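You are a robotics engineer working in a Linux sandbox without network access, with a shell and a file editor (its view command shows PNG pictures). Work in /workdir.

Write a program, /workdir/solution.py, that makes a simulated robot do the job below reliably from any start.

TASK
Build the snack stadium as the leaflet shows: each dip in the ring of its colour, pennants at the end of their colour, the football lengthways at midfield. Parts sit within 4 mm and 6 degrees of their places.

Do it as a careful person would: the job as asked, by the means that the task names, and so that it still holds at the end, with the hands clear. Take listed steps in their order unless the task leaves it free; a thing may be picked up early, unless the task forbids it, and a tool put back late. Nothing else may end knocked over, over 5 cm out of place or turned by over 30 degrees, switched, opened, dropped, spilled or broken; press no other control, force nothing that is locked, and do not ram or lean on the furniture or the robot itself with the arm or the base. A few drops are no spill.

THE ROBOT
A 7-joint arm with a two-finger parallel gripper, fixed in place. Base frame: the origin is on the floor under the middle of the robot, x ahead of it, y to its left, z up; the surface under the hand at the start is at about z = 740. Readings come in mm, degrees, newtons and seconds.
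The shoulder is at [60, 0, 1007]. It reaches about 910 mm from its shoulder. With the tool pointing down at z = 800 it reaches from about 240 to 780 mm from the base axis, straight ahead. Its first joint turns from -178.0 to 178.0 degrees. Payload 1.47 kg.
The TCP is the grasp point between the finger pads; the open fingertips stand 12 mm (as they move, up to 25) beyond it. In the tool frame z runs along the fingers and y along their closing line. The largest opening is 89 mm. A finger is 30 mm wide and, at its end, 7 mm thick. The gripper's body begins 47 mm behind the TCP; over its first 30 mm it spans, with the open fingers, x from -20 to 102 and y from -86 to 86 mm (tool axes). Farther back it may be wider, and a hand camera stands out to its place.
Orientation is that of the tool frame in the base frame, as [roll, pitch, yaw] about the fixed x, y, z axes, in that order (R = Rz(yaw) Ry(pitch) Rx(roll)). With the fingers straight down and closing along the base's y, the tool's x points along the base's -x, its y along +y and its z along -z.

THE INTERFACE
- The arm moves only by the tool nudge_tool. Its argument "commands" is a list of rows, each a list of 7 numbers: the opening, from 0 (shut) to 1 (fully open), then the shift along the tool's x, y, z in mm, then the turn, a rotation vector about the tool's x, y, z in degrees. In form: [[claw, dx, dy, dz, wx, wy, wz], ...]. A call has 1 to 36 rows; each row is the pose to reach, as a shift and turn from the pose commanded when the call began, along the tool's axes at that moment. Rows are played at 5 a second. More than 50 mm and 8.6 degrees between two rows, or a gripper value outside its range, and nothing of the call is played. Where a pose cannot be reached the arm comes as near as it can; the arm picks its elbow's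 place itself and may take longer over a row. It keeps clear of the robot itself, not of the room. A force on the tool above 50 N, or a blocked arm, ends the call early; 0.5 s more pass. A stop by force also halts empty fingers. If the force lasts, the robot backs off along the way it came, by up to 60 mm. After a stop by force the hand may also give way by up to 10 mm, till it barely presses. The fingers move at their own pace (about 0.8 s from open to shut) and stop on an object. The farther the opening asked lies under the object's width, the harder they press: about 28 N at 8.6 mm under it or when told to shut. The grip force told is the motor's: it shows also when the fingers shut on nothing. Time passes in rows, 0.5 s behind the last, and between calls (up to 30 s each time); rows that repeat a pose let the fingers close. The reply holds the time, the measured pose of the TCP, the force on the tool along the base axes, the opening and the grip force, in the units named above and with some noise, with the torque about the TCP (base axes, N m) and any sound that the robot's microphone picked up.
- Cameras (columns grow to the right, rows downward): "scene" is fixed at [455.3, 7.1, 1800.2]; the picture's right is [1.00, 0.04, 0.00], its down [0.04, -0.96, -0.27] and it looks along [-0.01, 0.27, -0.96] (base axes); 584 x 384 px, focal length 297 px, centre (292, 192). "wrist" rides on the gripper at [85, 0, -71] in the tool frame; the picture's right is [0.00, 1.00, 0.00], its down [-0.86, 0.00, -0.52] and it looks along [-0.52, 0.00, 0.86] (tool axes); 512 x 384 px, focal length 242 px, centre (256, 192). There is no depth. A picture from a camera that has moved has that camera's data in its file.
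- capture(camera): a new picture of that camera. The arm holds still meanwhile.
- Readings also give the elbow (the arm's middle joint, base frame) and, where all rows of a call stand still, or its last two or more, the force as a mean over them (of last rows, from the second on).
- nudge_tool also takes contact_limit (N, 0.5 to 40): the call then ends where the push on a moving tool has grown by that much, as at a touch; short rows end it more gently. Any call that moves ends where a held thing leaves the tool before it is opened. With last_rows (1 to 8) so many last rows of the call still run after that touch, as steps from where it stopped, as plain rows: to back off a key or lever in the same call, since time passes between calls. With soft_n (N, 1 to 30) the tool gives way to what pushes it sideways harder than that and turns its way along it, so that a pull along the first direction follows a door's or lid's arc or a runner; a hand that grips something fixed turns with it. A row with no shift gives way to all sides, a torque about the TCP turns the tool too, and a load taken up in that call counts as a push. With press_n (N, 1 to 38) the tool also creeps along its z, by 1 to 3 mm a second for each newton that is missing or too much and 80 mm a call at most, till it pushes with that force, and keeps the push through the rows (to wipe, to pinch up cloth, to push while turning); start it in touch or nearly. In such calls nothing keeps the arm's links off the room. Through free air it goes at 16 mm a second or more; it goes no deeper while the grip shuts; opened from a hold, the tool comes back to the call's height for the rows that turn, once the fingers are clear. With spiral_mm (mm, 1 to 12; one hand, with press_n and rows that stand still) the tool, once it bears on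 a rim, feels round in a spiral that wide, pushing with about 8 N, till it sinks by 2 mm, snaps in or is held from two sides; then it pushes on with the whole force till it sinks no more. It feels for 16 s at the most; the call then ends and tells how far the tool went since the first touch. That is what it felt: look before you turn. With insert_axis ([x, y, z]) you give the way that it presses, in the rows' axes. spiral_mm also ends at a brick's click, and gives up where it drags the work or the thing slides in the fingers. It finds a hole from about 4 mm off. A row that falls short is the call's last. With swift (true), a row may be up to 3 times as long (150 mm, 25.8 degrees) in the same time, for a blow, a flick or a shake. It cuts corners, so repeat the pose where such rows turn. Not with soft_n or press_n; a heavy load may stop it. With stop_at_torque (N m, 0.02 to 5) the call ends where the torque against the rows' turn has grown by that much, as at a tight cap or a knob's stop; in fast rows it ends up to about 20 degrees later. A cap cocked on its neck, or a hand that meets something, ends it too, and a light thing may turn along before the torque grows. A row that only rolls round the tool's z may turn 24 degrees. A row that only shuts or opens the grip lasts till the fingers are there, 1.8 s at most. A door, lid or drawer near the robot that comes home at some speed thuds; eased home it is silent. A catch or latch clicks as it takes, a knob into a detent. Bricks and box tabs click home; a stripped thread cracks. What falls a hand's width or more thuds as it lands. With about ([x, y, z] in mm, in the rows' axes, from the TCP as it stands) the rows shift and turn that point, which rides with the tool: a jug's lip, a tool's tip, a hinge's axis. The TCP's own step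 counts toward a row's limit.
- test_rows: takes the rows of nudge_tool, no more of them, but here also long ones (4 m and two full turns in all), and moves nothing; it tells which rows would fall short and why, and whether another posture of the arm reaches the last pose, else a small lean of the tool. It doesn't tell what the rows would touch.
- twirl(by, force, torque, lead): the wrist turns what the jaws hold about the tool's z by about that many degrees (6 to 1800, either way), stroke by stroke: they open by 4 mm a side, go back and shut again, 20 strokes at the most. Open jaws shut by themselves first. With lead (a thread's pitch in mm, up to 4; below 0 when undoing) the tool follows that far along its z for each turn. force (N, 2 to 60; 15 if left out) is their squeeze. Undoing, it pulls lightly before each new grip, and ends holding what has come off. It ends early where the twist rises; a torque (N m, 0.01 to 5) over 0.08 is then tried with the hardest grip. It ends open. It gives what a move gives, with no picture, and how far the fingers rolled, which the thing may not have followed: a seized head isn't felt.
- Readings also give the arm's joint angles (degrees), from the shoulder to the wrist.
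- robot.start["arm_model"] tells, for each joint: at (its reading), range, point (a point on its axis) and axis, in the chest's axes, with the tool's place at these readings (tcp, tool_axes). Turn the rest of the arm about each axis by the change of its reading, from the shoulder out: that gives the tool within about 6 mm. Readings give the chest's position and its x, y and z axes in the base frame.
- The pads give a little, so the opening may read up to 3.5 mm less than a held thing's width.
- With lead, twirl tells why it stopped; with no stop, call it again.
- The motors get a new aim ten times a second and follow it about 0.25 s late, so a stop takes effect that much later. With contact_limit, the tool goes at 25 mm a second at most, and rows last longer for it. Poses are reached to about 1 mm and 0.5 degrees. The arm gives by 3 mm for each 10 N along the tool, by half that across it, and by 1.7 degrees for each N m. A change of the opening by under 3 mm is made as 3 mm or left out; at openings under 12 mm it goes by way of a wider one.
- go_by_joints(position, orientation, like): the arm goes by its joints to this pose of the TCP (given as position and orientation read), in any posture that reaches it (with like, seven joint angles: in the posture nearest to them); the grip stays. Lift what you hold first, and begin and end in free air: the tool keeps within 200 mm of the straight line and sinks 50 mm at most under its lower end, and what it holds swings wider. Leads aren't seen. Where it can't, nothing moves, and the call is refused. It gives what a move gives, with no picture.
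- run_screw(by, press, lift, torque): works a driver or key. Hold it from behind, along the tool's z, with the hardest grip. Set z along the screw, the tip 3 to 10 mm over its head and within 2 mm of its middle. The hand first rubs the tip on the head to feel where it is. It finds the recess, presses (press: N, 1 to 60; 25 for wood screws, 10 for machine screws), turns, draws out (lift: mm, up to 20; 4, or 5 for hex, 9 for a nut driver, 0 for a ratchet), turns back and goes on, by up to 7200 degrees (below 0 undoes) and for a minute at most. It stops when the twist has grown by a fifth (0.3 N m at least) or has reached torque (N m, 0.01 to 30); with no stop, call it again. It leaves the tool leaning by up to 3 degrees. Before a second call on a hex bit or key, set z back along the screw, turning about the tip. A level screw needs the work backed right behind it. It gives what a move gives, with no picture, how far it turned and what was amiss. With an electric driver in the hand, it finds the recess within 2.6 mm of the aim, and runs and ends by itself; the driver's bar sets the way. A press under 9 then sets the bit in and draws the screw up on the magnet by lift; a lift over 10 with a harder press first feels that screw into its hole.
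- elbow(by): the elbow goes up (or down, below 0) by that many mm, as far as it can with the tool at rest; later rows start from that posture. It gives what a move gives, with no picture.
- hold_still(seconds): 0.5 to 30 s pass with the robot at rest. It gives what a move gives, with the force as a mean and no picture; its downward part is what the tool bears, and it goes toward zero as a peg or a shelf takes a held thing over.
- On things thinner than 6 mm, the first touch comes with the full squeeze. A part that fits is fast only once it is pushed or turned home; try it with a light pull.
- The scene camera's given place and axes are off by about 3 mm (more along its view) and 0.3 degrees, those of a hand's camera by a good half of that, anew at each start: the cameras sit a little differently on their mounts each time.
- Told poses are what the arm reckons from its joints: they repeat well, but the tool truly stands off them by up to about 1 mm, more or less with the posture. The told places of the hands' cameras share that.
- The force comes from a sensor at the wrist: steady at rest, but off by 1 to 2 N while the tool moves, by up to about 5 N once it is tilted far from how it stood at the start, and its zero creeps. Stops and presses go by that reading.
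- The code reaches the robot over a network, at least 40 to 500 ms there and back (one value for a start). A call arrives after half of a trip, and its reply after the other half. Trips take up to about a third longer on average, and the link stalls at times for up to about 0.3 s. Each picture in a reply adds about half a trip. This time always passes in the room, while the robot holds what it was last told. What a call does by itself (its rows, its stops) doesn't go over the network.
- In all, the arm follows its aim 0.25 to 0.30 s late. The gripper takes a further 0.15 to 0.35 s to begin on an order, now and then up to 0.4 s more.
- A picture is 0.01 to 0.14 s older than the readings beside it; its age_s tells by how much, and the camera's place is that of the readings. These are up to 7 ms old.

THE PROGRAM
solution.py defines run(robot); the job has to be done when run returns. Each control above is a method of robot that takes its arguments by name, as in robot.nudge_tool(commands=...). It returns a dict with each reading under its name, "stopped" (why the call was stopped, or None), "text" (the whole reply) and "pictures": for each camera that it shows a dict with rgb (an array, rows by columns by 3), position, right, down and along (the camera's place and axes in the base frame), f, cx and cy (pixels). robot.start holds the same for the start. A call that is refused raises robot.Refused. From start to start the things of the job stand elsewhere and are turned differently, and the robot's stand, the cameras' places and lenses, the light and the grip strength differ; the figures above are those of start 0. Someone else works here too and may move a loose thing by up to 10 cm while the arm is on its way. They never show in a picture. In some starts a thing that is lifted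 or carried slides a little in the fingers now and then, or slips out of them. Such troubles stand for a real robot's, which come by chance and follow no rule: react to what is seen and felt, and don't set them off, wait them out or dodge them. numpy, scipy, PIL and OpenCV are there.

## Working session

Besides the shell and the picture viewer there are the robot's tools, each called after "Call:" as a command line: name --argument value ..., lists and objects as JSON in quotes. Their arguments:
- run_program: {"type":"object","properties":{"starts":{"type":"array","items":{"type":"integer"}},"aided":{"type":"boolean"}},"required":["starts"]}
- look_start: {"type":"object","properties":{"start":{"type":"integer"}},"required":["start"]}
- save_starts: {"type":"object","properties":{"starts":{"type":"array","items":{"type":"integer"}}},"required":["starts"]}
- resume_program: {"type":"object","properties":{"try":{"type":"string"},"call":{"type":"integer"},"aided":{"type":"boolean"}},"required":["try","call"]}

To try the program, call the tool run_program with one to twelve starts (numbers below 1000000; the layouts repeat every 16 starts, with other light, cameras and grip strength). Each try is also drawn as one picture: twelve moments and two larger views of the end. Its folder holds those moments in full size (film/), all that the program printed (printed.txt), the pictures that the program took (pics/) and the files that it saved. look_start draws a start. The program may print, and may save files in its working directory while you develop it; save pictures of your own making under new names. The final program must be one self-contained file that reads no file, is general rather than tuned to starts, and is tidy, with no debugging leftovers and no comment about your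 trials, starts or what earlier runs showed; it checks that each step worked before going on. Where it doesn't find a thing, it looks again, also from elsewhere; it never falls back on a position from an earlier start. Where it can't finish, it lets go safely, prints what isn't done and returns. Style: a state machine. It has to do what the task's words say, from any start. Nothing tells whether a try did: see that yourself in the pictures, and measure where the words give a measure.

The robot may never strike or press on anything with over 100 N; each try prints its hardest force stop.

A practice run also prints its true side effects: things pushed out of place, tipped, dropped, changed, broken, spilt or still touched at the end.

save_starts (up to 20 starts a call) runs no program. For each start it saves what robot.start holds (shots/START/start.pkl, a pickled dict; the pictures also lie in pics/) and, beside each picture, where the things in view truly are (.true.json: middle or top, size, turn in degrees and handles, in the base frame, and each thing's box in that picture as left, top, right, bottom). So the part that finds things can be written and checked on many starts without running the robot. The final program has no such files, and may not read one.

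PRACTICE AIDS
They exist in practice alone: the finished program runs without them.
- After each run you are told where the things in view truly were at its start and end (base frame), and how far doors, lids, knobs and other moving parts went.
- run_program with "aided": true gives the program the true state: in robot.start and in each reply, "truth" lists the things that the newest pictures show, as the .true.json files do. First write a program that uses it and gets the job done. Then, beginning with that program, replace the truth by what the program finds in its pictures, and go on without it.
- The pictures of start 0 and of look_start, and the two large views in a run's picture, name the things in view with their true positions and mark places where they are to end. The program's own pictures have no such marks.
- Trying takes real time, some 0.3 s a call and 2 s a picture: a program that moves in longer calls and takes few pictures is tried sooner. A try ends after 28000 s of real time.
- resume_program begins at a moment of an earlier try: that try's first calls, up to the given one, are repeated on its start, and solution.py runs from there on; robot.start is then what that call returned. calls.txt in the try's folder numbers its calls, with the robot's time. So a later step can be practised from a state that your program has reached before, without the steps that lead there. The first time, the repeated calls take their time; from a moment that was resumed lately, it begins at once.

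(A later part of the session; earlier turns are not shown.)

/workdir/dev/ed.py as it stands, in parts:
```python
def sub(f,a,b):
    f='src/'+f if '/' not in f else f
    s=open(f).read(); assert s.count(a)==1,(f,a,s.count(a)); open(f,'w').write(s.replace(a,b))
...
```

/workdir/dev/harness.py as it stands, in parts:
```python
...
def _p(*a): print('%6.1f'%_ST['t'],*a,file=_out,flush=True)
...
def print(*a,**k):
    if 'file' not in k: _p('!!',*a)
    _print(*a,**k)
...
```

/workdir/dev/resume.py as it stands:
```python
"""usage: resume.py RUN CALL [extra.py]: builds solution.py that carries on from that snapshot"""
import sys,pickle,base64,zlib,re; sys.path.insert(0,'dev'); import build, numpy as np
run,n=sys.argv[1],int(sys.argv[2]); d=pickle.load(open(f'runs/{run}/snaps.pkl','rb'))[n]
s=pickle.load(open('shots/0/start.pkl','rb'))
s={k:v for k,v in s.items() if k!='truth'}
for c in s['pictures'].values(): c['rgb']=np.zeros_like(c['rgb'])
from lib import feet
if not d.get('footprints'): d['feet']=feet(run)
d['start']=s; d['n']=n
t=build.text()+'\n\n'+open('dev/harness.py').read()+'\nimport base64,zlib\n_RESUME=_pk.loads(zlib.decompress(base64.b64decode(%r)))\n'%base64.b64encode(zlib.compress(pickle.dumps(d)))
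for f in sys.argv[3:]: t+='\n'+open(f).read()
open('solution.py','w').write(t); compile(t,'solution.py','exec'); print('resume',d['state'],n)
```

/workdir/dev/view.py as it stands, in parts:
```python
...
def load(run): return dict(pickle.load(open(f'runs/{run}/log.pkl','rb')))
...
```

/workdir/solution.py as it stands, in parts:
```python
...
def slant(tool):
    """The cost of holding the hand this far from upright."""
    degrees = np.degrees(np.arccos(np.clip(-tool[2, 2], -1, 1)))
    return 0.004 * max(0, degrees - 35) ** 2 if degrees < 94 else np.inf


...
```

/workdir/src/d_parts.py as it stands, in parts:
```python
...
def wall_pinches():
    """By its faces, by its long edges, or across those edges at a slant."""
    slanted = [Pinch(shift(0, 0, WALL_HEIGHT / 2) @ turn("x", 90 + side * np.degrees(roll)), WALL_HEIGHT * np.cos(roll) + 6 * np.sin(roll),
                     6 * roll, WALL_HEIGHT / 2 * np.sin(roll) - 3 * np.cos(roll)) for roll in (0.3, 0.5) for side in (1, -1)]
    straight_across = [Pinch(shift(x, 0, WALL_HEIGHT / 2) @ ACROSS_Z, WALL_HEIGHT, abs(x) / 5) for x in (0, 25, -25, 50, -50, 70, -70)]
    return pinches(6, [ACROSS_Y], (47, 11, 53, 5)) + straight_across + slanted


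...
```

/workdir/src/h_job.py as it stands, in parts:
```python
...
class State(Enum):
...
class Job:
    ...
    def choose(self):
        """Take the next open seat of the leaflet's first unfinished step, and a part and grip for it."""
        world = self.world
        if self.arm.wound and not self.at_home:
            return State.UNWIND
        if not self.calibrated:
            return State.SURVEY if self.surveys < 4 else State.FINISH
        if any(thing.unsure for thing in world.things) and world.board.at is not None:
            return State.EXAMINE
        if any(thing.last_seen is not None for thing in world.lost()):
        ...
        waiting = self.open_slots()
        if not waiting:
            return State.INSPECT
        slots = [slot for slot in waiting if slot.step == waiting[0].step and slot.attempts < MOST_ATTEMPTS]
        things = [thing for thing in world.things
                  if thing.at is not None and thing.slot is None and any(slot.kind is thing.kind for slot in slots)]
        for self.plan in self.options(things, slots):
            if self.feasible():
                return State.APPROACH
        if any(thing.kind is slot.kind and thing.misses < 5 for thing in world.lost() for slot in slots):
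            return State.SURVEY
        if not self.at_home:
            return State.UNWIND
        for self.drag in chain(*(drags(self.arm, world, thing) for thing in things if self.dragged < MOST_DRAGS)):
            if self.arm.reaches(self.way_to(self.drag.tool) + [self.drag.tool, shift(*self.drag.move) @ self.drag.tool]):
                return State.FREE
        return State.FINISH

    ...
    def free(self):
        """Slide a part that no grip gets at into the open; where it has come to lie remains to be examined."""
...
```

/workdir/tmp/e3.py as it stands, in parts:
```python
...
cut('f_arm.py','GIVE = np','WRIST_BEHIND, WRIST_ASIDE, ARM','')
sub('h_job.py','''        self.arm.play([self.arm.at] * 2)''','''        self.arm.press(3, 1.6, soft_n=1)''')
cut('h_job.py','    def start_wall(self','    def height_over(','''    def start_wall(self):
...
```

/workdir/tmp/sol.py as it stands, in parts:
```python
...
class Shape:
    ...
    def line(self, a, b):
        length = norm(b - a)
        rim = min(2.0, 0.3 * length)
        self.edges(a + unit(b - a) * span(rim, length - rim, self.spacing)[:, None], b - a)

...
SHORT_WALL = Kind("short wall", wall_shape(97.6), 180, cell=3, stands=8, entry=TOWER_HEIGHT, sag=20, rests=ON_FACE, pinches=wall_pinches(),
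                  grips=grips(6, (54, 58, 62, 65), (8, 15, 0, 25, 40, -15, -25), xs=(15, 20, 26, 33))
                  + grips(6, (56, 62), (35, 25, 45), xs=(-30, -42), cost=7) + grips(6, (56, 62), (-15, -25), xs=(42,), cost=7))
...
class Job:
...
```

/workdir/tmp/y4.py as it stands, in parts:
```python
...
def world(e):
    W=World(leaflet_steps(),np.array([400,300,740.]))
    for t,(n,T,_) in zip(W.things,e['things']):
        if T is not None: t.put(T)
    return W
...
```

```bash
cd /workdir; cut -c1-215 runs/057_start77/debug.txt | grep  "on the board cost\|drag \|FREE\|hunt\|!!\|pr[0-9.]*co20\|placed\|final\|SEARCH\|UNWIND\|SURVEY" | cut -c1-175; sed -n '/GRASP/,/RECOVER/p' runs/057_start77/debug.txt | head -24 | cut -c1-200
```

```text
   0.0    the short wall at (150, 0) on the board cost 44.4 grip 13.6 pick 7.1 place 0.5 open 67/78 at [45.24 23.85 29.  ] w 58 REST [392. 172. 831.] u[-0.16 -0.99 -0.  ] back
 962.3    the short wall at (-150, 0) on the board cost 7.3 grip 2.0 pick 0.2 place 5.1 open 26/26 at [11.89 -0.   61.59] w 6  back 0 0 pick [ 88. 644. 810. -46.  -0. -15.] pl
1032.2    placed short wall [-1.28 -0.53 -0.02  0.02  0.02  0.44] OK
1032.2 UNWIND call 457 [ 67   3   1 137 -15  26  36]
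1041.7    drag short wall [231.23 533.96 743.28] [-167.57 -148.65    0.  ] [ 72. 561. 771.   0.  -0.   0.] cpu 7.1
1041.7 FREE call 460
1074.8    c467 32 pr7.0co20 p[64.2, 386.7, 770.7] F[2.0, 2.1, 6.4] M[-0.15, 0.02, -0.02] w0.0 g22 
1108.6      hunt short wall 25 pics 5 [ 62.7 384.8 743. ] u[ 0.67 -0.74  0.02] marks [ 2.76 -3.17] cpu 6 []
1108.6    the short wall at (150, 0) on the board cost 28.4 grip 3.8 pick 0.2 place 1.2 open 78/78 at [ -0.16 -20.23  29.  ] w 58 REST [399. 167. 831.] u[-0.46 -0.89 -0.  ] ba
1199.7      hunt short wall 25 pics 5 [385.7 141.9 830.1] u[-0.46 -0.89 -0.01] marks [ 2.12 -2.3 ] cpu 6 []
1199.7    the short wall at (150, 0) on the board cost 21.8 grip 7.6 pick 12.3 place 1.9 open 26/20 at [47.07 -0.   54.88] w 6  back 40 0 pick [ 15. 368. 830. -18.  90.  -0.] 
1293.0    placed short wall [-0.09  0.61  0.02 -0.01  0.03 -0.07] OK
1293.0 UNWIND call 555 [ 171  -50 -118   86  -39   97   14]
1299.7    the scoreboard at (0, 110) on the board cost 7.1 grip 1.3 pick 5.5 place 0.3 open 42/42 at [-2.08 -0.   55.82] w 22  back 0 0 pick [ 11. 540. 796. 123.  -0. -10.] pl
1321.4 !! Interrupted in GRASP: stopped in row 5: the held thing left the tool; the commanded pose is now the measured one
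1327.8 SEARCH call 571
1356.4      hunt scoreboard 70 pics 5 [586.5 106.8 767. ] u[-0. -0.  1.] marks [ 0.44 -0.32] cpu 8 []
1394.2      hunt scoreboard 25 pics 5 [586.5 106.9 767. ] u[-0. -0.  1.] marks [ 0.5  -0.32] cpu 4 []
1394.2    the scoreboard at (0, 110) on the board cost 7.3 grip 0.7 pick 6.3 place 0.3 open 36/42 at [ 0.  0. 56.] w 22  back 0 0 pick [ 11. 537. 796. 123.  -0.   0.] place [ 
1408.8    the scoreboard at (0, 110) on the board cost 7.9 grip 0.7 pick 6.8 place 0.3 open 31/42 at [ 0.  0. 56.] w 22  back 0 0 pick [ 11. 537. 796. -57.   0.  -0.] place [ 
1441.0 !! SCRIPTED DROP scoreboard [494.28  54.83]
1443.6 !! Interrupted in CARRY: scripted
1450.8 SEARCH call 627
1481.0      hunt scoreboard 70 pics 5 [499.5  57.5 751.1] u[-0.71 -0.7   0.02] marks [ 1.46 -1.67] cpu 6 []
1516.3      hunt scoreboard 25 pics 5 [499.6  57.6 751.4] u[-0.71 -0.7   0.03] marks [ 2.45 -2.88] cpu 4 []
1516.3 UNWIND call 659 [ -3  -1   5 130   6  51  91]
1527.7    drag scoreboard [499.58  57.6  751.43] [-11.41 -11.22   0.  ] [  7. 443. 787.   0.  -0.   0.] cpu 5.4
1527.7 FREE call 662
1549.8    c669 5 pr7.3co20 p[490.7, 46.6, 786.5] F[-0.6, 0.7, 8.2] M[-0.18, 0.11, -0.02] w0.0 g22 
1585.6      hunt scoreboard 25 pics 5 [489.   48.4 751.1] u[-0.62 -0.79  0.02] marks [ 2.47 -2.9 ] cpu 4 []
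1585.6    the scoreboard at (0, 110) on the board cost 24.4 grip 3.4 pick 0.6 place 0.4 open 74/74 at [ 5.57 22.54 27.  ] w 54 REST [567.  20. 784.] u[ 0. -1. -0.] back 0 0 pi
1634.4 UNWIND call 705 [ -75    6   69  134 -154    2  147]
1674.2      hunt scoreboard 25 pics 5 [566.5  -6.9 784.5] u[ 0.01 -1.    0.  ] marks [ 0.28 -0.32] cpu 4 []
1674.2    the scoreboard at (0, 110) on the board cost 5.6 grip 3.0 pick 1.0 place 1.5 open 42/42 at [-8.03 -0.   46.92] w 22  back 0 0 pick [ -3. 507. 793. -86.  -0.  48.] pl
1743.6    placed scoreboard [ 0.95  0.96  0.12 -0.01  0.02  0.09] OK
1743.6    the orange pennant at (150, -110) on the board cost 1.4 grip 0.0 pick 1.1 place 0.3 open 32/32 at [ 0.  0. 79.] w 12  back 0 0 pick [ 12. 611. 825.  25.   0.  -0.] p
1769.0 !! Interrupted in CARRY: stopped in row 16: the held thing left the tool; the commanded pose is now the measured one
1775.2 SEARCH call 764
1805.7      hunt orange pennant 70 pics 5 [518.3  73.6 784.6] u[-0. -0.  1.] marks [0.] cpu 8 []
1845.8      hunt orange pennant 25 pics 5 [518.1  73.1 784.6] u[-0. -0.  1.] marks [0.] cpu 5 []
1845.8    the orange pennant at (150, 110) on the board cost 0.5 grip 0.0 pick 0.2 place 0.3 open 32/32 at [ 0.  0. 79.] w 12  back 0 0 pick [  9. 464. 819.  41.  -0.  -0.] pl
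1897.0    placed orange pennant [-0.6   0.97  0.08  0.02 -0.02  0.21] OK
1897.0    the blue pennant at (-150, -110) on the board cost 2.1 grip 0.0 pick 1.9 place 0.2 open 26/32 at [ 0.  0. 79.] w 12  back 0 0 pick [ 16. 593. 825.  22.  -0.  -0.] pl
1924.9 !! SCRIPTED DROP blue pennant [509.28 -20.17]
1927.5 !! Interrupted in CARRY: scripted
1934.3 SEARCH call 836
1964.7      hunt blue pennant 70 pics 5 [530.7 -47.8 745.3] u[ 0.82 -0.57  0.  ] marks [0.] cpu 7 []
2002.7      hunt blue pennant 25 pics 5 [529.9 -47.7 745.4] u[ 0.82 -0.57  0.01] marks [0.] cpu 4 []
2002.7 UNWIND call 868 [ 38   6 -40 124  -2  50 -95]
2015.5    drag blue pennant [529.94 -47.67 745.35] [13.13 -9.14 -0.  ] [ -6. 472. 776.   0.  -0.   0.] cpu 2.9
2015.5 FREE call 871
2035.7    c878 6 pr7.5co20 p[542.4, -55.4, 776.8] F[-2.9, 2.8, 7.1] M[-0.13, 0.01, -0.05] w0.0 g22 
2071.5      hunt blue pennant 25 pics 5 [535.4 -53.2 745.5] u[ 0.82 -0.57  0.01] marks [0.] cpu 5 []
2071.5    the blue pennant at (-150, 110) on the board cost 18.3 grip 4.5 pick 0.1 place 2.7 open 32/32 at [ -2.87 -27.31  70.27] w 12  back 0 8 pick [ -8. 501. 773. -27.   0.
2137.6    placed blue pennant [ 0.46  1.22  0.04 -0.08  0.08  0.83] BAD
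2137.6 UNWIND call 919 [-32  54  83 138 -28   1 -41]
2146.7    the blue pennant at (-150, 110) on the board cost 0.5 grip 0.0 pick 0.2 place 0.3 open 32/32 at [ 0.  0. 79.] w 12  back 0 0 pick [ 63. 578. 882. -48.   0.  -0.] pla
2191.4    placed blue pennant [ 0.47 -0.28  0.03 -0.01  0.01  0.1 ] OK
2191.4    the orange pennant at (150, -110) on the board cost 2.2 grip 0.0 pick 1.9 place 0.3 open 26/32 at [ 0.  0. 79.] w 12  back 0 0 pick [ 20. 579. 826.  18.  -0.  -0.] p
2218.5 !! SCRIPTED DROP orange pennant [509.28  99.83]
2221.3 !! Interrupted in CARRY: scripted
2227.9 SEARCH call 961
2259.0      hunt orange pennant 70 pics 5 [529.5  64.  745.6] u[ 0.81 -0.59  0.  ] marks [0.] cpu 7 []
2297.3      hunt orange pennant 25 pics 5 [529.4  64.  745.9] u[ 0.81 -0.59  0.01] marks [0.] cpu 4 []
2297.3 UNWIND call 993 [ 21   5  -9 124  -6  51 -92]
2308.9    drag orange pennant [529.45  63.99 745.9 ] [12.92 -9.44 -0.  ] [  8. 473. 776.   0.  -0.   0.] cpu 3.8
2308.9 FREE call 996
2329.9    c1003 5 pr7.1co20 p[542.5, 56.2, 776.6] F[-3.5, 2.7, 7.9] M[-0.14, 0.03, -0.08] w0.0 g22 
2365.8      hunt orange pennant 25 pics 5 [538.8  55.9 745.9] u[ 0.81 -0.59  0.01] marks [0.] cpu 5 []
2365.8    the orange pennant at (150, -110) on the board cost 14.6 grip 5.5 pick 0.5 place 0.5 open 32/32 at [ -5.5  -25.88  77.37] w 12  back 0 8 pick [  4. 508. 773. -43.  -
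2424.5    placed orange pennant [-0.11  0.18  0.02 -0.06 -0.14  1.11] OK
2424.5 UNWIND call 1043 [   1  -37   -9  164 -122  -26   91]
2434.2    the blue pennant at (-150, -110) on the board cost 2.5 grip 1.2 pick 1.1 place 0.2 open 32/32 at [-4.1  -0.   78.28] w 12  back 0 0 pick [ 24. 563. 825.  13.   0. -2
2483.2    placed blue pennant [-0.7  -0.26  0.06 -0.02 -0.06  1.23] OK
2505.3    final long wall [0.6 0.3]
2505.3    final long wall [1.1 0.2]
2505.3    final short wall [1.7 0.2]
2505.3    final short wall [1.1 0.2]
2505.3    final goal post [0.6 0.3]
2505.3    final goal post [0.6 0.3]
2505.3    final scoreboard [0.6 0.2]
2505.3    final blue pennant [1.1 0. ]
2505.3    final orange pennant [1.1 0.8]
2505.3    final orange pennant [1.5 0.5]
2505.3    final blue pennant [1.2 0.6]
2505.3    final tower [0.9 0.2]
2505.3    final tower [0.9 0.2]
2505.3    final tower [0.4 2.3]
2505.3    final tower [0.5 1.6]
2505.3    final football [1.7 0.3]
2505.3    final red dip [0.9 0. ]
2505.3    final green dip [0.9 0.1]
2505.3    final yellow dip [1. 0.]
2505.3    final white dip [0.6 0. ]
2510.6 !! The snack stadium is built.
 981.7 GRASP call 441
 984.3    c442 4  p[85.9, 644.6, 810.0] F[1.0, 0.7, 0.5] M[-0.1, 0.11, -0.02] w6.1 g27 
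 986.4    c443 5 co5 p[85.7, 644.2, 840.4] F[0.8, 1.1, -0.1] M[-0.16, 0.11, -0.04] w6.1 g26 
 986.4 CARRY call 443
 992.1 ALIGN call 444
 992.1    pic 4 call 445
 992.1      held s0.86 n85 [ 0.   -0.25  0.13  0.01 -0.06 -0.09] 
 992.1      fit board s0.98 p0.91 n248 [-0.58  0.45  0.52  0.03  0.06 -0.07]
 992.1      fit tower s0.00 p0.67 n0 [-0. -0.  0. -0.  0. -0.]
 992.1      fit tower s0.80 p0.75 n138 [-0.02 -0.15 -0.    0.02 -0.02 -1.2 ]
 995.4    pic 5 call 448
 995.4      held s0.87 n85 [ 0.   -0.2   0.19  0.01 -0.05 -0.1 ] 
 995.4      fit board s1.00 p0.90 n228 [ 0.   -0.22  0.23  0.01 -0.03  0.08]
 995.4      fit tower s0.00 p0.75 n0 [-0.  0.  0. -0.  0. -0.]
 995.4      fit tower s0.65 p0.82 n141 [ 0.16  0.12  0.   -0.03  0.02 -0.18]
 995.4 INSERT call 448
 997.9    c449 6  [-1.88  0.32 97.56 -0.22  3.86 -0.09] F[0.99 0.15 0.4 ] M[-0.02  0.16 -0.03] w6.1 g27 
1004.3    c450 28 co7 [-2.05 -0.19 75.78 -0.22  4.26 -0.09] F[1.13 0.15 0.39] M[-0.03  0.2  -0.02] w6.1 g27 
1011.3    c451 31 co7 [ 1.21  0.23 69.29  0.17 -0.04  0.21] F[1.49 0.08 0.49] M[-0.06  0.23 -0.02] w6.1 g26 
1017.9    c452 29 co7 [ 0.33 -0.54 61.26  0.07 -0.24  0.28] F[1.27 0.15 0.29] M[ 0.01  0.21 -0.04] w6.1 g27 
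1024.8    c453 29 pr8.4so2.0 [ 1.39  0.3  -1.45 -0.12 -0.24  0.23] F[1.03 0.15 8.9 ] M[ 0.03  0.47 -0.06] w6.1 g27 
1027.2    c454 8 pr3.4so2.0 [ 0.35 -0.53 -1.76 -0.12 -0.84  0.13] F[1.85 0.15 1.79] M[-0.    0.35 -0.05] w6.1 g26 
1027.2 RELEASE call 454 [ 68  11  -1 138 -19  18  40]
1029.4    c455 4  p[252.6, 444.5, 813.4] F[0.7, 1.0, 0.4] M[-0.16, 0.1, -0.04] w25.9 g0 
```

View /workdir/runs/057_start77/film.png

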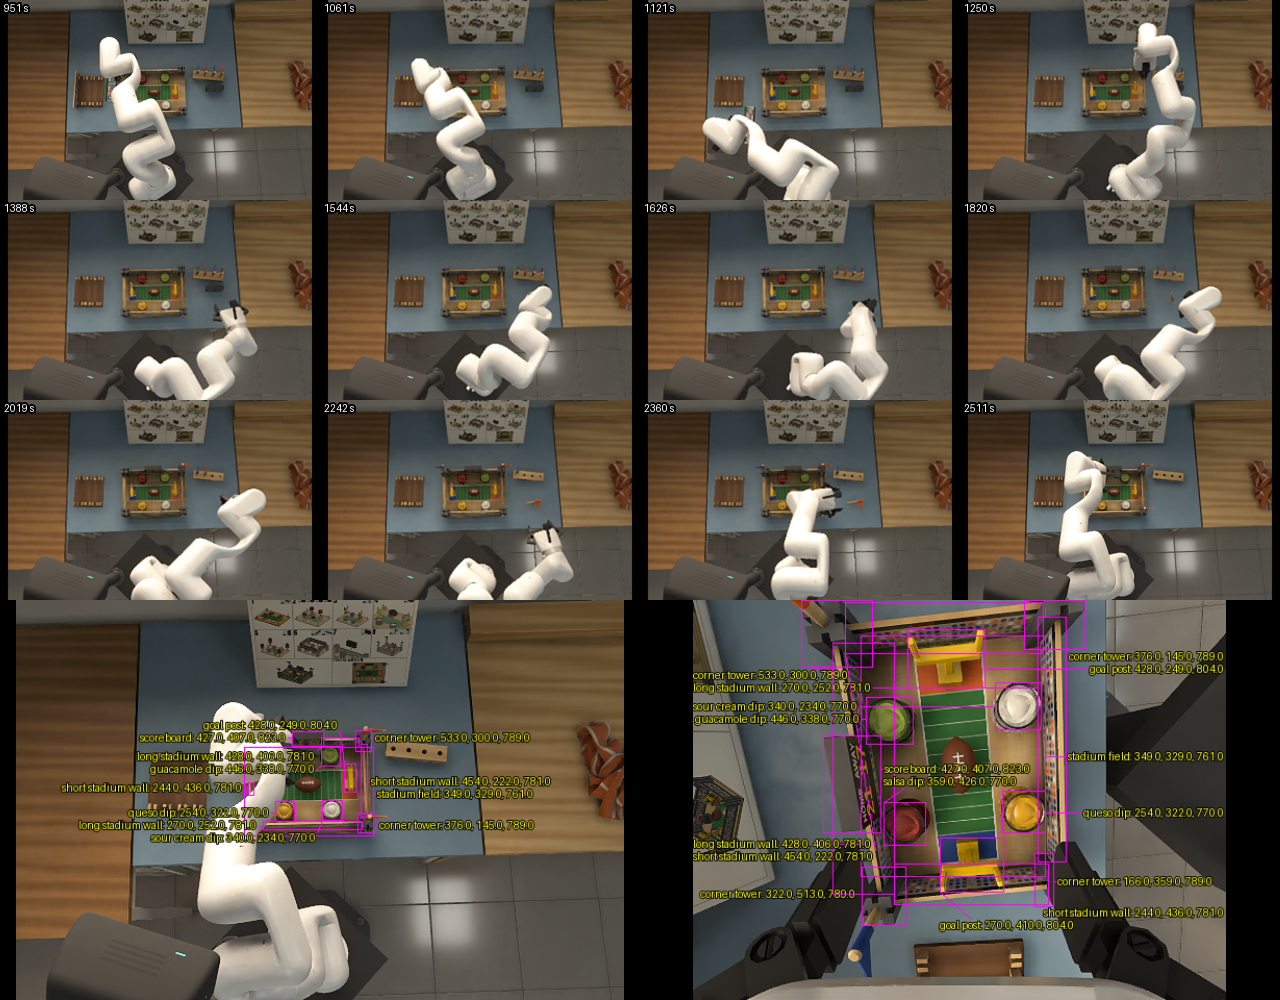

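```bash
cd /workdir && cat > tmp/v_drag3.py <<'E'
_options=Job.options
def _o(self,things,slots):
    if not self.dragged: return iter(())
    SHORT_WALL.pinches=[p for p in SHORT_WALL.pinches if abs(p.line[0,3])>60 or p.width<10]
    return _options(self,things,slots)
Job.options=_o
_STOP=lambda j,name: name=='choose' and (j.world.things[5].slot is not None or j.world.things[6].slot is not None) or _ST['t']>1500
E
python dev/resume.py 055_start77 429 tmp/v_drag3.py
```

```text
resume choose 429
```

Call:
resume_program --try "055_start77" --call 429

```text
start 77: the program ran to its end; ended at 1328 s after 145 calls; force stops 0; side effects: none; picture: runs/058_start77/film.png
truly, at the start (base frame, mm): stadium field middle [349.0, 329.0, 761.0], turned -45.0 degrees; corner tower middle [80.0, 386.0, 778.0], turned -46.0 degrees; corner tower middle [156.0, 450.0, 778.0], turned -45.0 degrees; corner tower middle [463.0, 477.0, 778.0], turned -152.0 degrees; corner tower middle [241.0, 523.0, 778.0], turned 101.0 degrees; long stadium wall middle [156.0, 547.0, 777.0], turned 42.0 degrees; long stadium wall middle [130.0, 576.0, 777.0], turned 42.0 degrees; short stadium wall middle [103.0, 606.0, 777.0], turned 42.0 degrees; short stadium wall middle [76.0, 636.0, 777.0], turned 42.0 degrees; salsa dip middle [503.0, 157.0, 758.0], turned -37.0 degrees; guacamole dip middle [430.0, 104.0, 758.0], turned -36.0 degrees; queso dip middle [539.0, 62.0, 758.0], turned -29.0 degrees; sour cream dip middle [481.0, -45.0, 758.0], turned -116.0 degrees; goal post middle [614.0, 336.0, 792.0], turned 66.0 degrees; goal post middle [674.0, 265.0, 792.0], turned -157.0 degrees; scoreboard middle [586.0, 107.0, 767.0], turned -46.0 degrees
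truly, at the end (base frame, mm): stadium field middle [349.0, 329.0, 761.0], turned -45.0 degrees; corner tower middle [165.0, 359.0, 789.0], turned -48.0 degrees; corner tower middle [376.0, 145.0, 789.0], turned -44.0 degrees; corner tower middle [532.0, 300.0, 789.0], turned -136.0 degrees; corner tower middle [322.0, 513.0, 789.0], turned 43.0 degrees; long stadium wall middle [270.0, 252.0, 781.0], turned 135.0 degrees; long stadium wall middle [427.0, 406.0, 781.0], turned 135.0 degrees; short stadium wall middle [453.0, 222.0, 781.0], turned 45.0 degrees; short stadium wall middle [76.0, 635.0, 777.0], turned 42.0 degrees; guacamole dip middle [446.0, 338.0, 770.0], turned 31.0 degrees; queso dip middle [254.0, 322.0, 770.0], turned 31.0 degrees; sour cream dip middle [340.0, 233.0, 770.0], turned -66.0 degrees; goal post middle [428.0, 249.0, 804.0], turned 135.0 degrees; scoreboard middle [586.0, 107.0, 767.0], turned -46.0 degrees; blue pennant middle [597.0, 241.0, 791.0], turned 37.0 degrees; orange pennant middle [623.0, 208.0, 791.0], turned 37.0 degrees
Interrupted in CARRY: the arm fell short
Interrupted in CARRY: the arm fell short
Interrupted in CARRY: the arm fell short
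Not done: the short wall at (-150, 0) on the board
Not done: the scoreboard at (0, 110) on the board
Not done: the blue pennant at (-150, 110) on the board
Not done: the orange pennant at (150, 110) on the board
Not done: the orange pennant at (150, -110) on the board
Not done: the blue pennant at (-150, -110) on the board
```

```bash
cd /workdir; cut -c1-330 runs/058_start77/debug.txt | grep -v "^ *[0-9.]* *pic\|   fit" | sed -n '16,75p'; grep -n "range" -A8 <(python -c "
import pickle;s=pickle.load(open('shots/0/start.pkl','rb'));print('range',s['arm_model']['range'])")
```

```text
 998.9    test: would fall short: row 12, 13, 14, 15, 16, 17 (row 12: the arm would meet the robot's body; short by 6.0 mm and 3.0 degrees; no clear posture reaches the last pose from here; it does with the tool turn
1020.6      hunt short wall 25 pics 5 [ 63.4 385.4 743.5] u[ 0.67 -0.74  0.02] marks [ 2.77 -3.19] cpu 7 []
1020.6 CHOOSE call 458 [112 -16 -12 137 -10  59 -83]
1020.6    the short wall at (150, 0) on the board cost 41.4 grip 17.8 pick 0.2 place 0.2 open 78/78 at [ 62.2  -23.04  29.  ] w 58 REST [392. 172. 831.] u[-0.16 -0.99 -0.  ] back 0 0 pick [ 97. 347. 767. -55.  -1. -15.] place [ 30. 307. 853. -39.   0. -15.] cpu 4.4
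1020.6 APPROACH call 459
1051.4 GRASP call 467
1053.8    c468 4  p[17.8, 343.7, 766.7] F[0.8, 0.9, 0.5] M[-0.15, 0.12, -0.03] w62.7 g0 
1056.2    c469 8 co2.5 p[18.2, 344.0, 761.9] F[0.9, 0.8, 0.5] M[-0.14, 0.14, -0.02] w62.7 g0 
1057.6    c470 3  p[18.1, 344.3, 762.7] F[0.8, 0.7, 0.4] M[-0.12, 0.12, -0.03] w62.7 g0 
1059.6    c471 4  p[18.1, 344.3, 762.9] F[0.7, 0.8, 1.2] M[-0.17, 0.11, -0.03] w57.9 g28 
1061.7    c472 5 co5 p[17.5, 343.7, 793.0] F[0.9, 1.0, 0.0] M[-0.17, 0.15, -0.05] w57.9 g28 
1061.7 CARRY call 472
1069.8 SET_DOWN call 473
1069.8      held s0.73 n141 [-0.68  0.09  0.69  0.02 -0.17 -0.11] SLID [ 0.78  1.6  -0.2  -0.48 -0.24 -0.63]
1071.8    c475 4 co4 [  0.07 -34.99   0.33  -0.21  -0.01   0.13] F[-0.71 -0.1  -0.62] M[ 0.09  0.05 -0.15] w57.9 g28 
1071.8      held s0.84 n141 [-0.21  0.01  0.1   0.03  0.04 -0.  ] SLID [ 0.52 -0.28  0.05 -0.58  0.08  0.41]
1074.7    c477 7 co4 [ 0.09 -9.53  0.1  -0.02  0.08 -0.15] F[-0.63 -0.2  -0.51] M[ 0.08  0.04 -0.13] w57.9 g28 
1076.9    c478 8 co2.5 [-0.63  1.27  0.31 -0.02  0.08 -0.15] F[-0.61 -0.8  -0.61] M[ 0.11  0.06 -0.11] w57.9 g28 stopped in row 7: TOUCH
1078.9    c479 4  p[327.3, 153.6, 849.9] F[0.7, 0.5, 0.5] M[-0.08, 0.12, -0.06] w78.1 g0 
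1081.3    c480 8  p[326.6, 153.6, 882.9] F[0.8, 0.4, 0.5] M[-0.06, 0.12, -0.06] w78.1 g0 
1081.3 CHOOSE call 480 [ 44 -34 -10 164 -26  42  64]
1081.3 EXAMINE call 480
1111.4      hunt short wall 25 pics 5 [387.8 143.  830.7] u[-0.16 -0.99 -0.01] marks [ 2.15 -2.33] cpu 7 []
1111.4 CHOOSE call 496 [102 -43 -49 128 -35  87 -58]
1111.4    the short wall at (-150, 0) on the board cost 21.8 grip 7.6 pick 12.3 place 1.9 open 26/20 at [47.07 -0.   54.88] w 6  back 40 0 pick [ 17. 386. 830.  -1.  90.  -0.] place [ 65. 517. 807. -20.  -0.  25.] cpu 5.6
1111.4 APPROACH call 497
1149.8 GRASP call 508
1152.4    c509 4  p[430.3, 109.8, 829.9] F[0.5, 0.8, 3.5] M[-0.51, -0.15, 0.08] w6.1 g28 
1154.5    c510 5 co5 p[430.2, 109.9, 859.9] F[0.5, 0.8, 3.0] M[-0.51, -0.16, 0.08] w6.1 g27 
1154.5 CARRY call 510
1160.2    c511 35  p[323.7, 424.0, 957.2] F[-0.8, 0.9, 1.8] M[-0.09, -0.25, 0.04] w6.1 g27 out of reach, approached as far as the arm can: row 24 (row 24: joint 1 at its end (1 is at the shoulder); short by 3.0 mm and 1.0 degrees)
1160.2 !! Interrupted in CARRY: the arm fell short
1160.2 RECOVER call 511
1163.2 CARRY call 513
1164.4    c514 10  p[323.4, 423.9, 957.7] F[-0.4, 0.6, 1.9] M[-0.06, -0.2, 0.01] w6.1 g28 out of reach, approached as far as the arm can: row 2 (row 2: joint 1 at its end (1 is at the shoulder); short by 10.0 mm and 2.0 degrees)
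1164.4 !! Interrupted in CARRY: the arm fell short
1164.4 RECOVER call 514
1167.5 CARRY call 516
1168.7    c517 10  p[323.4, 423.8, 957.6] F[-0.5, 0.5, 2.0] M[-0.05, -0.22, 0.01] w6.1 g27 out of reach, approached as far as the arm can: row 2 (row 2: joint 1 at its end (1 is at the shoulder); short by 10.0 mm and 2.0 degrees)
1168.7 !! Interrupted in CARRY: the arm fell short
1168.7 RECOVER call 517
1171.8 CARRY call 519
1177.8 SET_DOWN call 520
1177.8      held s0.86 n86 [-0.18 -0.15 -0.41  0.05 -0.09 -0.17] 
1181.4    c522 9 co4 [-0.22 34.9  -0.7  -0.19 -0.08  0.14] F[ 0.19  3.1  -0.76] M[-0.48  0.03  0.23] w6.1 g27 
1181.4      held s0.91 n87 [-0.16 -0.13 -0.43  0.03 -0.09 -0.19] 
1184.2    c524 7 co4 [-0.13 10.34 -0.29 -0.24 -0.08  0.05] F[ 0.15  3.19 -0.96] M[-0.5   0.04  0.26] w6.1 g27 
1186.5    c525 8 co2.5 [-0.14 -0.16 -0.13 -0.24 -0.08  0.05] F[ 0.17  3.79 -0.86] M[-0.51  0.03  0.22] w6.1 g27 stopped in row 7: TOUCH
1188.7    c526 4  p[430.1, 109.7, 829.9] F[0.4, 0.8, 3.7] M[-0.53, -0.15, 0.04] w25.9 g0 
1194.7    c527 26  p[440.7, 71.2, 988.2] F[0.4, 0.9, 3.5] M[-0.52, -0.14, 0.05] w25.9 g0 
1194.7 CHOOSE call 527 [ 87 -92 -92 123  -2  75  -1]
1194.7 UNWIND call 527 [ 87 -92 -92 123  -2  75  -1]
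1203.1 CHOOSE call 529 [ 10 -15   0 114   0  81   0]
1203.1 EXAMINE call 529
1236.2      hunt short wall 25 pics 5 [387.3 142.8 830.6] u[-0.16 -0.99 -0.01] marks [ 2.12 -2.31] cpu 6 []
1236.2 CHOOSE call 545 [ -4 -25  14 130  11  76  81]
1236.2    the short wall at (150, 0) on the board cost 21.8 grip 7.6 pick 12.3 place 1.9 open 26/20 at [47.07 -0.   54.88] w 6  back 40 0 pick [ 17. 385. 830.  -0.  90.  -0.] place [ 31. 499. 807.  14.  -0.  25.] cpu 4.9
1236.2 APPROACH call 546
1272.8 GRASP call 557
1275.5    c558 4  p[430.0, 110.1, 831.0] F[0.5, 0.9, 3.5] M[-0.53, -0.17, 0.06] w6.1 g26 
1:range [[-175.0, 175.0], [-116.0, 118.0], [-175.0, 175.0], [-3.0, 181.0], [-175.0, 175.0], [-95.0, 178.0], [-175.0, 175.0]]
```

```bash
cd /workdir && cat > tmp/v_drag4.py <<'E'
_options=Job.options
def _o(self,things,slots):
    if not self.dragged: return iter(())
    return _options(self,[t for t in things if t is self.drag.thing],[s for s in slots if s.seat[0,3]<0])
Job.options=_o
_STOP=lambda j,name: name=='choose' and (j.world.things[5].slot is not None or j.world.things[6].slot is not None) or _ST['t']>1750
_wrap2=Job.recover
def _r(self): _p('   joints',np.round(self.arm.joints)); return _wrap2(self)
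Job.recover=_r
E
python dev/resume.py 055_start77 429 tmp/v_drag4.py
```

```text
resume choose 429
```

Call:
resume_program --try "055_start77" --call 429

```text
start 77: the program ran to its end; ended at 1326 s after 146 calls; force stops 0; side effects: none; picture: runs/059_start77/film.png
truly, at the start (base frame, mm): stadium field middle [349.0, 329.0, 761.0], turned -45.0 degrees; corner tower middle [80.0, 386.0, 778.0], turned -46.0 degrees; corner tower middle [156.0, 450.0, 778.0], turned -45.0 degrees; corner tower middle [463.0, 477.0, 778.0], turned -152.0 degrees; corner tower middle [241.0, 523.0, 778.0], turned 101.0 degrees; long stadium wall middle [156.0, 547.0, 777.0], turned 42.0 degrees; long stadium wall middle [130.0, 576.0, 777.0], turned 42.0 degrees; short stadium wall middle [103.0, 606.0, 777.0], turned 42.0 degrees; short stadium wall middle [76.0, 636.0, 777.0], turned 42.0 degrees; salsa dip middle [503.0, 157.0, 758.0], turned -37.0 degrees; guacamole dip middle [430.0, 104.0, 758.0], turned -36.0 degrees; queso dip middle [539.0, 62.0, 758.0], turned -29.0 degrees; sour cream dip middle [481.0, -45.0, 758.0], turned -116.0 degrees; goal post middle [614.0, 336.0, 792.0], turned 66.0 degrees; goal post middle [674.0, 265.0, 792.0], turned -157.0 degrees; scoreboard middle [586.0, 107.0, 767.0], turned -46.0 degrees
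truly, at the end (base frame, mm): stadium field middle [349.0, 329.0, 761.0], turned -45.0 degrees; corner tower middle [165.0, 359.0, 789.0], turned -45.0 degrees; corner tower middle [376.0, 145.0, 789.0], turned -43.0 degrees; corner tower middle [533.0, 300.0, 789.0], turned -135.0 degrees; corner tower middle [322.0, 513.0, 789.0], turned 44.0 degrees; long stadium wall middle [270.0, 252.0, 781.0], turned 134.0 degrees; long stadium wall middle [428.0, 405.0, 781.0], turned 135.0 degrees; short stadium wall middle [243.0, 436.0, 781.0], turned 44.0 degrees; short stadium wall middle [76.0, 635.0, 777.0], turned 42.0 degrees; salsa dip middle [359.0, 426.0, 770.0], turned 30.0 degrees; guacamole dip middle [446.0, 338.0, 770.0], turned 31.0 degrees; queso dip middle [254.0, 322.0, 770.0], turned 31.0 degrees; sour cream dip middle [340.0, 233.0, 770.0], turned -66.0 degrees; goal post middle [428.0, 249.0, 804.0], turned 135.0 degrees; goal post middle [270.0, 409.0, 804.0], turned 134.0 degrees; scoreboard middle [586.0, 107.0, 767.0], turned -46.0 degrees
Interrupted in CARRY: the arm fell short
Interrupted in CARRY: the arm fell short
Interrupted in CARRY: the arm fell short
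Not done: the short wall at (150, 0) on the board
Not done: the scoreboard at (0, 110) on the board
Not done: the blue pennant at (-150, 110) on the board
Not done: the orange pennant at (150, 110) on the board
Not done: the orange pennant at (150, -110) on the board
Not done: the blue pennant at (-150, -110) on the board
```

```bash
cd /workdir; grep  "on the board cost\|joints\|!! Int\|placed\|UNWIND\|RELEASE\|CHOOSE\|test:" runs/059_start77/debug.txt | cut -c1-290 | tail -22
```

```text
 957.5 CHOOSE call 431 [ 68 -15  -1 114   0  81   0]
 991.2 CHOOSE call 440 [ 79 -10  10 141   2  49  15]
 999.3    test: would fall short: row 11, 12, 13, 14, 15, 16, 17, 18, 19 (row 11: the arm would meet the robot's body; short by 8.0 mm and 3.0 degrees; no clear posture reaches the last pose from here; it does with t
 999.3    test: would fall short: row 12, 13, 14, 15, 16, 17 (row 12: the arm would meet the robot's body; short by 6.0 mm and 3.0 degrees; no clear posture reaches the last pose from here; it does with the tool turn
1020.7 CHOOSE call 458 [112 -16 -11 137  -9  59 -84]
1020.7    the short wall at (-150, 0) on the board cost 28.3 grip 3.8 pick 0.2 place 1.1 open 78/78 at [ 7.8  23.04 29.  ] w 58 REST [392. 172. 831.] u[-0.16 -0.99 -0.  ] back 0 0 pick [ 89. 389. 767. -46.  -1. -15.] place [ 23. 364. 854. -32.   0. -15.] cpu 4.5
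1081.7 CHOOSE call 481 [ 44 -22 -19 156 -27  36  56]
1111.6 CHOOSE call 497 [100 -42 -48 128 -34  87 -59]
1111.6    the short wall at (-150, 0) on the board cost 22.6 grip 8.3 pick 12.4 place 1.9 open 26/20 at [47.07 -0.   60.88] w 6  back 32 0 pick [ 16. 381. 830.  -0.  91.  -0.] place [ 65. 517. 813. -20.  -0.  25.] cpu 4.8
1159.1 !! Interrupted in CARRY: the arm fell short
1159.1    joints [175. -57. -93.  89. -33.  95.  43.]
1163.4 !! Interrupted in CARRY: the arm fell short
1163.4    joints [175. -57. -93.  89. -33.  95.  42.]
1167.7 !! Interrupted in CARRY: the arm fell short
1167.7    joints [175. -56. -93.  89. -33.  95.  42.]
1193.5 CHOOSE call 528 [ 87 -89 -93 124   0  75  -3]
1193.5 UNWIND call 528 [ 87 -89 -93 124   0  75  -3]
1201.7 CHOOSE call 530 [ 11 -15   0 114   0  81   0]
1234.7 CHOOSE call 546 [ -6 -26  15 130  12  76  81]
1234.7    the short wall at (-150, 0) on the board cost 22.2 grip 8.3 pick 12.0 place 1.9 open 26/20 at [47.07 -0.   60.88] w 6  back 32 0 pick [ 16. 382. 831.   0.  90.  -0.] place [ 65. 517. 813. -20.  -0.  25.] cpu 4.6
1320.7 RELEASE call 572 [ 95  49 -47  85  37  88  -4]
1325.7    placed short wall [-0.12 -0.05  0.02 -0.01  0.04 -0.42] OK
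```

```bash
cd /workdir && PYTHONPATH=dev python - <<'E'
from ed import *
sub('h_job.py','''                return State.APPROACH
        if any(thing.kind is slot.kind''','''                return State.APPROACH
        self.plan = None
        if any(thing.kind is slot.kind''')
sub('h_job.py','''"""Take the next open seat of the leaflet's first unfinished step, and a part and grip for it."""''','''"""Take the next open seat of the leaflet's first unfinished step, and a part and grip for it; failing that, a part to free."""''')
sub('d_parts.py','"""By its faces, by its long edges, or across those edges at a slant."""','"""By its faces, by its long edges (best at the middle), or across those edges at a slant."""')
E
python dev/build.py && cp solution.py tmp/clean_060.py && diff <(cat tmp/clean_055.py) solution.py; python -m pyflakes solution.py 2>&1 | head; awk 'length>150' solution.py | wc -l; grep -n "self.plan" solution.py | grep -v "self.plan\.\(thing\|grip\|pick\|place\|slot\|rest\)" | cut -c1-150
```

```text
2276 lines
7c7
< from itertools import chain, islice, product
---
> from itertools import chain, islice, product, takewhile
769c769
<     """By its faces, by its long edges, or across those edges at a slant."""
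---
>     """By its faces, by its long edges (best at the middle), or across those edges at a slant."""
772c772,773
<     return pinches(6, [ACROSS_Y], (47, 11, 53, 5)) + pinches(WALL_HEIGHT, [ACROSS_Z], [WALL_HEIGHT / 2]) + slanted
---
>     straight_across = [Pinch(shift(x, 0, WALL_HEIGHT / 2) @ ACROSS_Z, WALL_HEIGHT, abs(x) / 5) for x in (0, 25, -25, 50, -50, 70, -70)]
>     return pinches(6, [ACROSS_Y], (47, 11, 53, 5)) + straight_across + slanted
1287,1291c1288,1291
<     def press(self, newtons, seconds):
<         """Creep straight down till the push is this strong, and give way to what pushes sideways."""
<         rows = self.rows([self.aim] * int(min(5 * seconds, 36)))
<         self.read(self.robot.nudge_tool(commands=rows, press_n=max(1.0, float(newtons + self.idle[2])), insert_axis=(-self.aim[2, :3]).tolist(),
<                                         soft_n=1 + min(float(norm(self.idle[:2])), 5)))
---
>     def bear_down(self, poses, newtons, **limits):
>         """Run through the poses, and meanwhile creep straight down till the push is this strong."""
>         self.read(self.robot.nudge_tool(commands=self.rows(poses), press_n=max(1.0, float(newtons + self.idle[2])),
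>                                         insert_axis=(-self.aim[2, :3]).tolist(), **limits))
1293a1294,1303
>     def press(self, newtons, seconds):
>         """Push straight down, and give way to what pushes sideways."""
>         self.bear_down([self.aim] * int(min(5 * seconds, 36)), newtons, soft_n=1 + min(float(norm(self.idle[:2])), 5))
> 
>     def wipe(self, move, newtons):
>         """Push straight down, and go along by this move. Returns how far the tool went."""
>         start, shares = self.at, np.r_[np.linspace(0, 1, int(norm(move) / 8) + 3)[1:], 1, 1]
>         self.bear_down([shift(*share * move) @ self.aim for share in shares], newtons, contact_limit=20)
>         return (self.at - start)[:3, 3] * (1, 1, 0)
> 
1473c1483
< def makeshift_grips(terrain, thing):
---
> def makeshift_grips(terrain, kind, lying):
1475,1476c1485,1486
<     for turned, pinch in product(thing.kind.turns, thing.kind.pinches):
<         at, tip = thing.at @ turned, fingertip(pinch.width)
---
>     for turned, pinch in product(kind.turns, kind.pinches):
>         at, tip = lying @ turned, fingertip(pinch.width)
1521c1531
<                for turned, grip in makeshift_grips(terrain, thing) for regrips, places in groups if places]
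---
>                for turned, grip in makeshift_grips(terrain, kind, thing.at) for regrips, places in groups if places]
1536a1547,1612
> # ---------------------------------------------------------------- freeing a part that no grip gets at
> 
> @dataclass
> class Drag:
>     thing: Thing
>     tool: np.ndarray            # the shut fingertips on top of the part
>     move: np.ndarray
> 
> 
> def escapes(arm, world, thing, spots):
>     """Level moves that take the part past everything; those come first that end with room around its spots and in easy reach."""
>     heights = apply(thing.at, thing.shape.corners)[:, 2]
>     others = np.concatenate([apply(at, shape.skin) for shape, at in world.bodies(thing)])
>     others = others[(others[:, 2] > heights.min() + 2) & (norm(others[:, :2] - thing.centre[:2], axis=1) < 450)]
>     beside, towering = others[others[:, 2] < heights.max() + 2], others[::4]
> 
>     def clear(move):
>         on_table = world.inland(thing.centre + move) > min(0, world.inland(thing.centre) - 15)
>         return on_table and thing.shape.depth(apply(inv(thing.at), beside - move)).max(initial=0) < 1.5
> 
>     def cost(move):
>         apart = norm(towering[:, :2] - (spots + move)[:, None, :2], axis=2)
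>         room = (apart - 0.7 * (towering[:, 2] - heights.min()).clip(0, 80)).min(1, initial=55)
>         remote = max(0, abs(norm((thing.centre + move - arm.shoulder)[:2]) - 470) - 70)
>         return 0.04 * norm(move) + 0.15 * remote - (room.max() + room.mean()) / 2
> 
>     headings = bearing(thing.at[:3, np.argmin(abs(thing.at[2, :3]))]) + np.arange(0, 360, 5)
>     rays = [list(takewhile(clear, np.outer(range(8, 260, 8), turn("z", heading)[:3, 0]))) for heading in headings]
>     return sorted((move for ray in rays for move in ray[:0:-2]), key=cost)
> 
> 
> def fingertips_on(arm, world, thing, spots):
>     """Tool poses with the shut fingertips on the part's top over these spots; the upright ones near its middle come first."""
>     own, tools = Terrain([(thing.shape, thing.at)], world.middle, world.table), []
>     for spot, spin, tilt, lean in product(spots, range(-120, 121, 20), (0, 15, 30), (0, 12, -12, 24, -24)):
>         tool = flat(*spot, bearing(spot - arm.shoulder) + spin) @ FLIP @ turn("y", tilt) @ turn("x", lean)
>         tool = tool @ shift(15 * np.sign(tilt), 0, -fingertip(0))
>         cost = 0.05 * norm(spot - thing.centre) + 0.01 * abs(spin) + 0.2 * tilt + 0.1 * abs(lean)
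>         tools.append((cost, raised(tool, hand_rise(own, tool, 0)[0] - Terrain.MARGINS[0])))
>     return [tool for _, tool in sorted(tools, key=lambda pair: pair[0])]
> 
> 
> def drags(arm, world, thing):
>     """Ways to slide a low part over the table or the board, with the fingertips pressed on it, to where it can be gripped."""
>     heights = apply(thing.at, thing.shape.corners)[:, 2] - world.table
>     if heights.min() > DECK + 2 or np.ptp(heights) > 45:
>         return
>     terrain, kind, tested = world.terrain(thing), thing.kind, []
> 
>     def fits(tool, margin):
>         return arm.slack(raised(tool, 100)) > 10 and arm.wrist_room(tool) > -20 and hand_rise(terrain, tool, 0)[margin] <= 0
> 
>     def graspable(at):
>         return any(stances(arm, terrain, at, [turned], grip) for turned, grip in makeshift_grips(terrain, kind, at))
> 
>     spots = apply(thing.at, np.unique([pinch.line[:3, 3].round() for pinch in kind.pinches], axis=0))
>     tools = [(tool, margin) for margin, tool in product((1, 0), fingertips_on(arm, world, thing, spots)) if fits(tool, margin)]
>     for move in escapes(arm, world, thing, spots) if tools else ():
>         if len(tested) < 40 and all(norm(move - other) > 15 for other in tested):
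>             tested.append(move)
>             way = [shift(*move * share) for share in np.linspace(1, 0, int(norm(move) / 6) + 2)]
>             tool = next((tool for tool, margin in tools if all(fits(step @ tool, margin) for step in way)), None)
>             if tool is not None and graspable(way[0] @ thing.at):
>                 yield Drag(thing, tool, move)
> 
> 
1543a1620
> MOST_DRAGS, DRAG_PUSH = 6, 6.0
1553a1631
>     FREE = auto()
1575,1576c1653,1654
<         self.plan = self.held = self.source = self.home = None
<         self.surveys = self.searches = self.inspections = self.mishaps = self.tries = 0
---
>         self.plan = self.drag = self.held = self.source = self.home = None
>         self.surveys = self.searches = self.inspections = self.mishaps = self.tries = self.dragged = 0
1895c1973
<         """Take the next open seat of the leaflet's first unfinished step, and a part and grip for it."""
---
>         """Take the next open seat of the leaflet's first unfinished step, and a part and grip for it; failing that, a part to free."""
1917a1996
>         self.plan = None
1920c1999,2004
<         return State.FINISH if self.at_home else State.UNWIND
---
>         if not self.at_home:
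>             return State.UNWIND
>         for self.drag in chain(*(drags(self.arm, world, thing) for thing in things if self.dragged < MOST_DRAGS)):
>             if self.arm.reaches(self.way_to(self.drag.tool) + [self.drag.tool, shift(*self.drag.move) @ self.drag.tool]):
>                 return State.FREE
>         return State.FINISH
1928a2013,2027
>         return State.CHOOSE
> 
>     def free(self):
>         """Slide a part that no grip gets at into the open; where it has come to lie remains to be examined."""
>         arm, thing, tool = self.arm, self.drag.thing, self.drag.tool
>         self.dragged += 1
>         self.travel(tool)
>         before, present = thing.at, self.world.confirm(thing, [arm.look()]) is not False
>         if present and gap(before, thing.at)[0] < 4:
>             arm.set_jaws(0)
>             self.lower(raised(tool, 8))
>             arm.press(DRAG_PUSH, 1.5)
>             thing.put(shift(*arm.wipe(self.drag.move, DRAG_PUSH)) @ thing.at)
>             arm.settle(straight(arm.aim, self.above(arm.aim, self.terrain()), 15))
>         thing.unsure = True
python3.13: No module named pyflakes
1
1653:        self.plan = self.drag = self.held = self.source = self.home = None
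1741:        plan = plan or self.plan
1767:        arm, world, plan = self.arm, self.world, self.plan
1864:        plan = self.plan
1993:        for self.plan in self.options(things, slots):
1996:        self.plan = None
2032:        arm, world, plan = self.arm, self.world, self.plan
2063:        arm, plan = self.arm, self.plan
```

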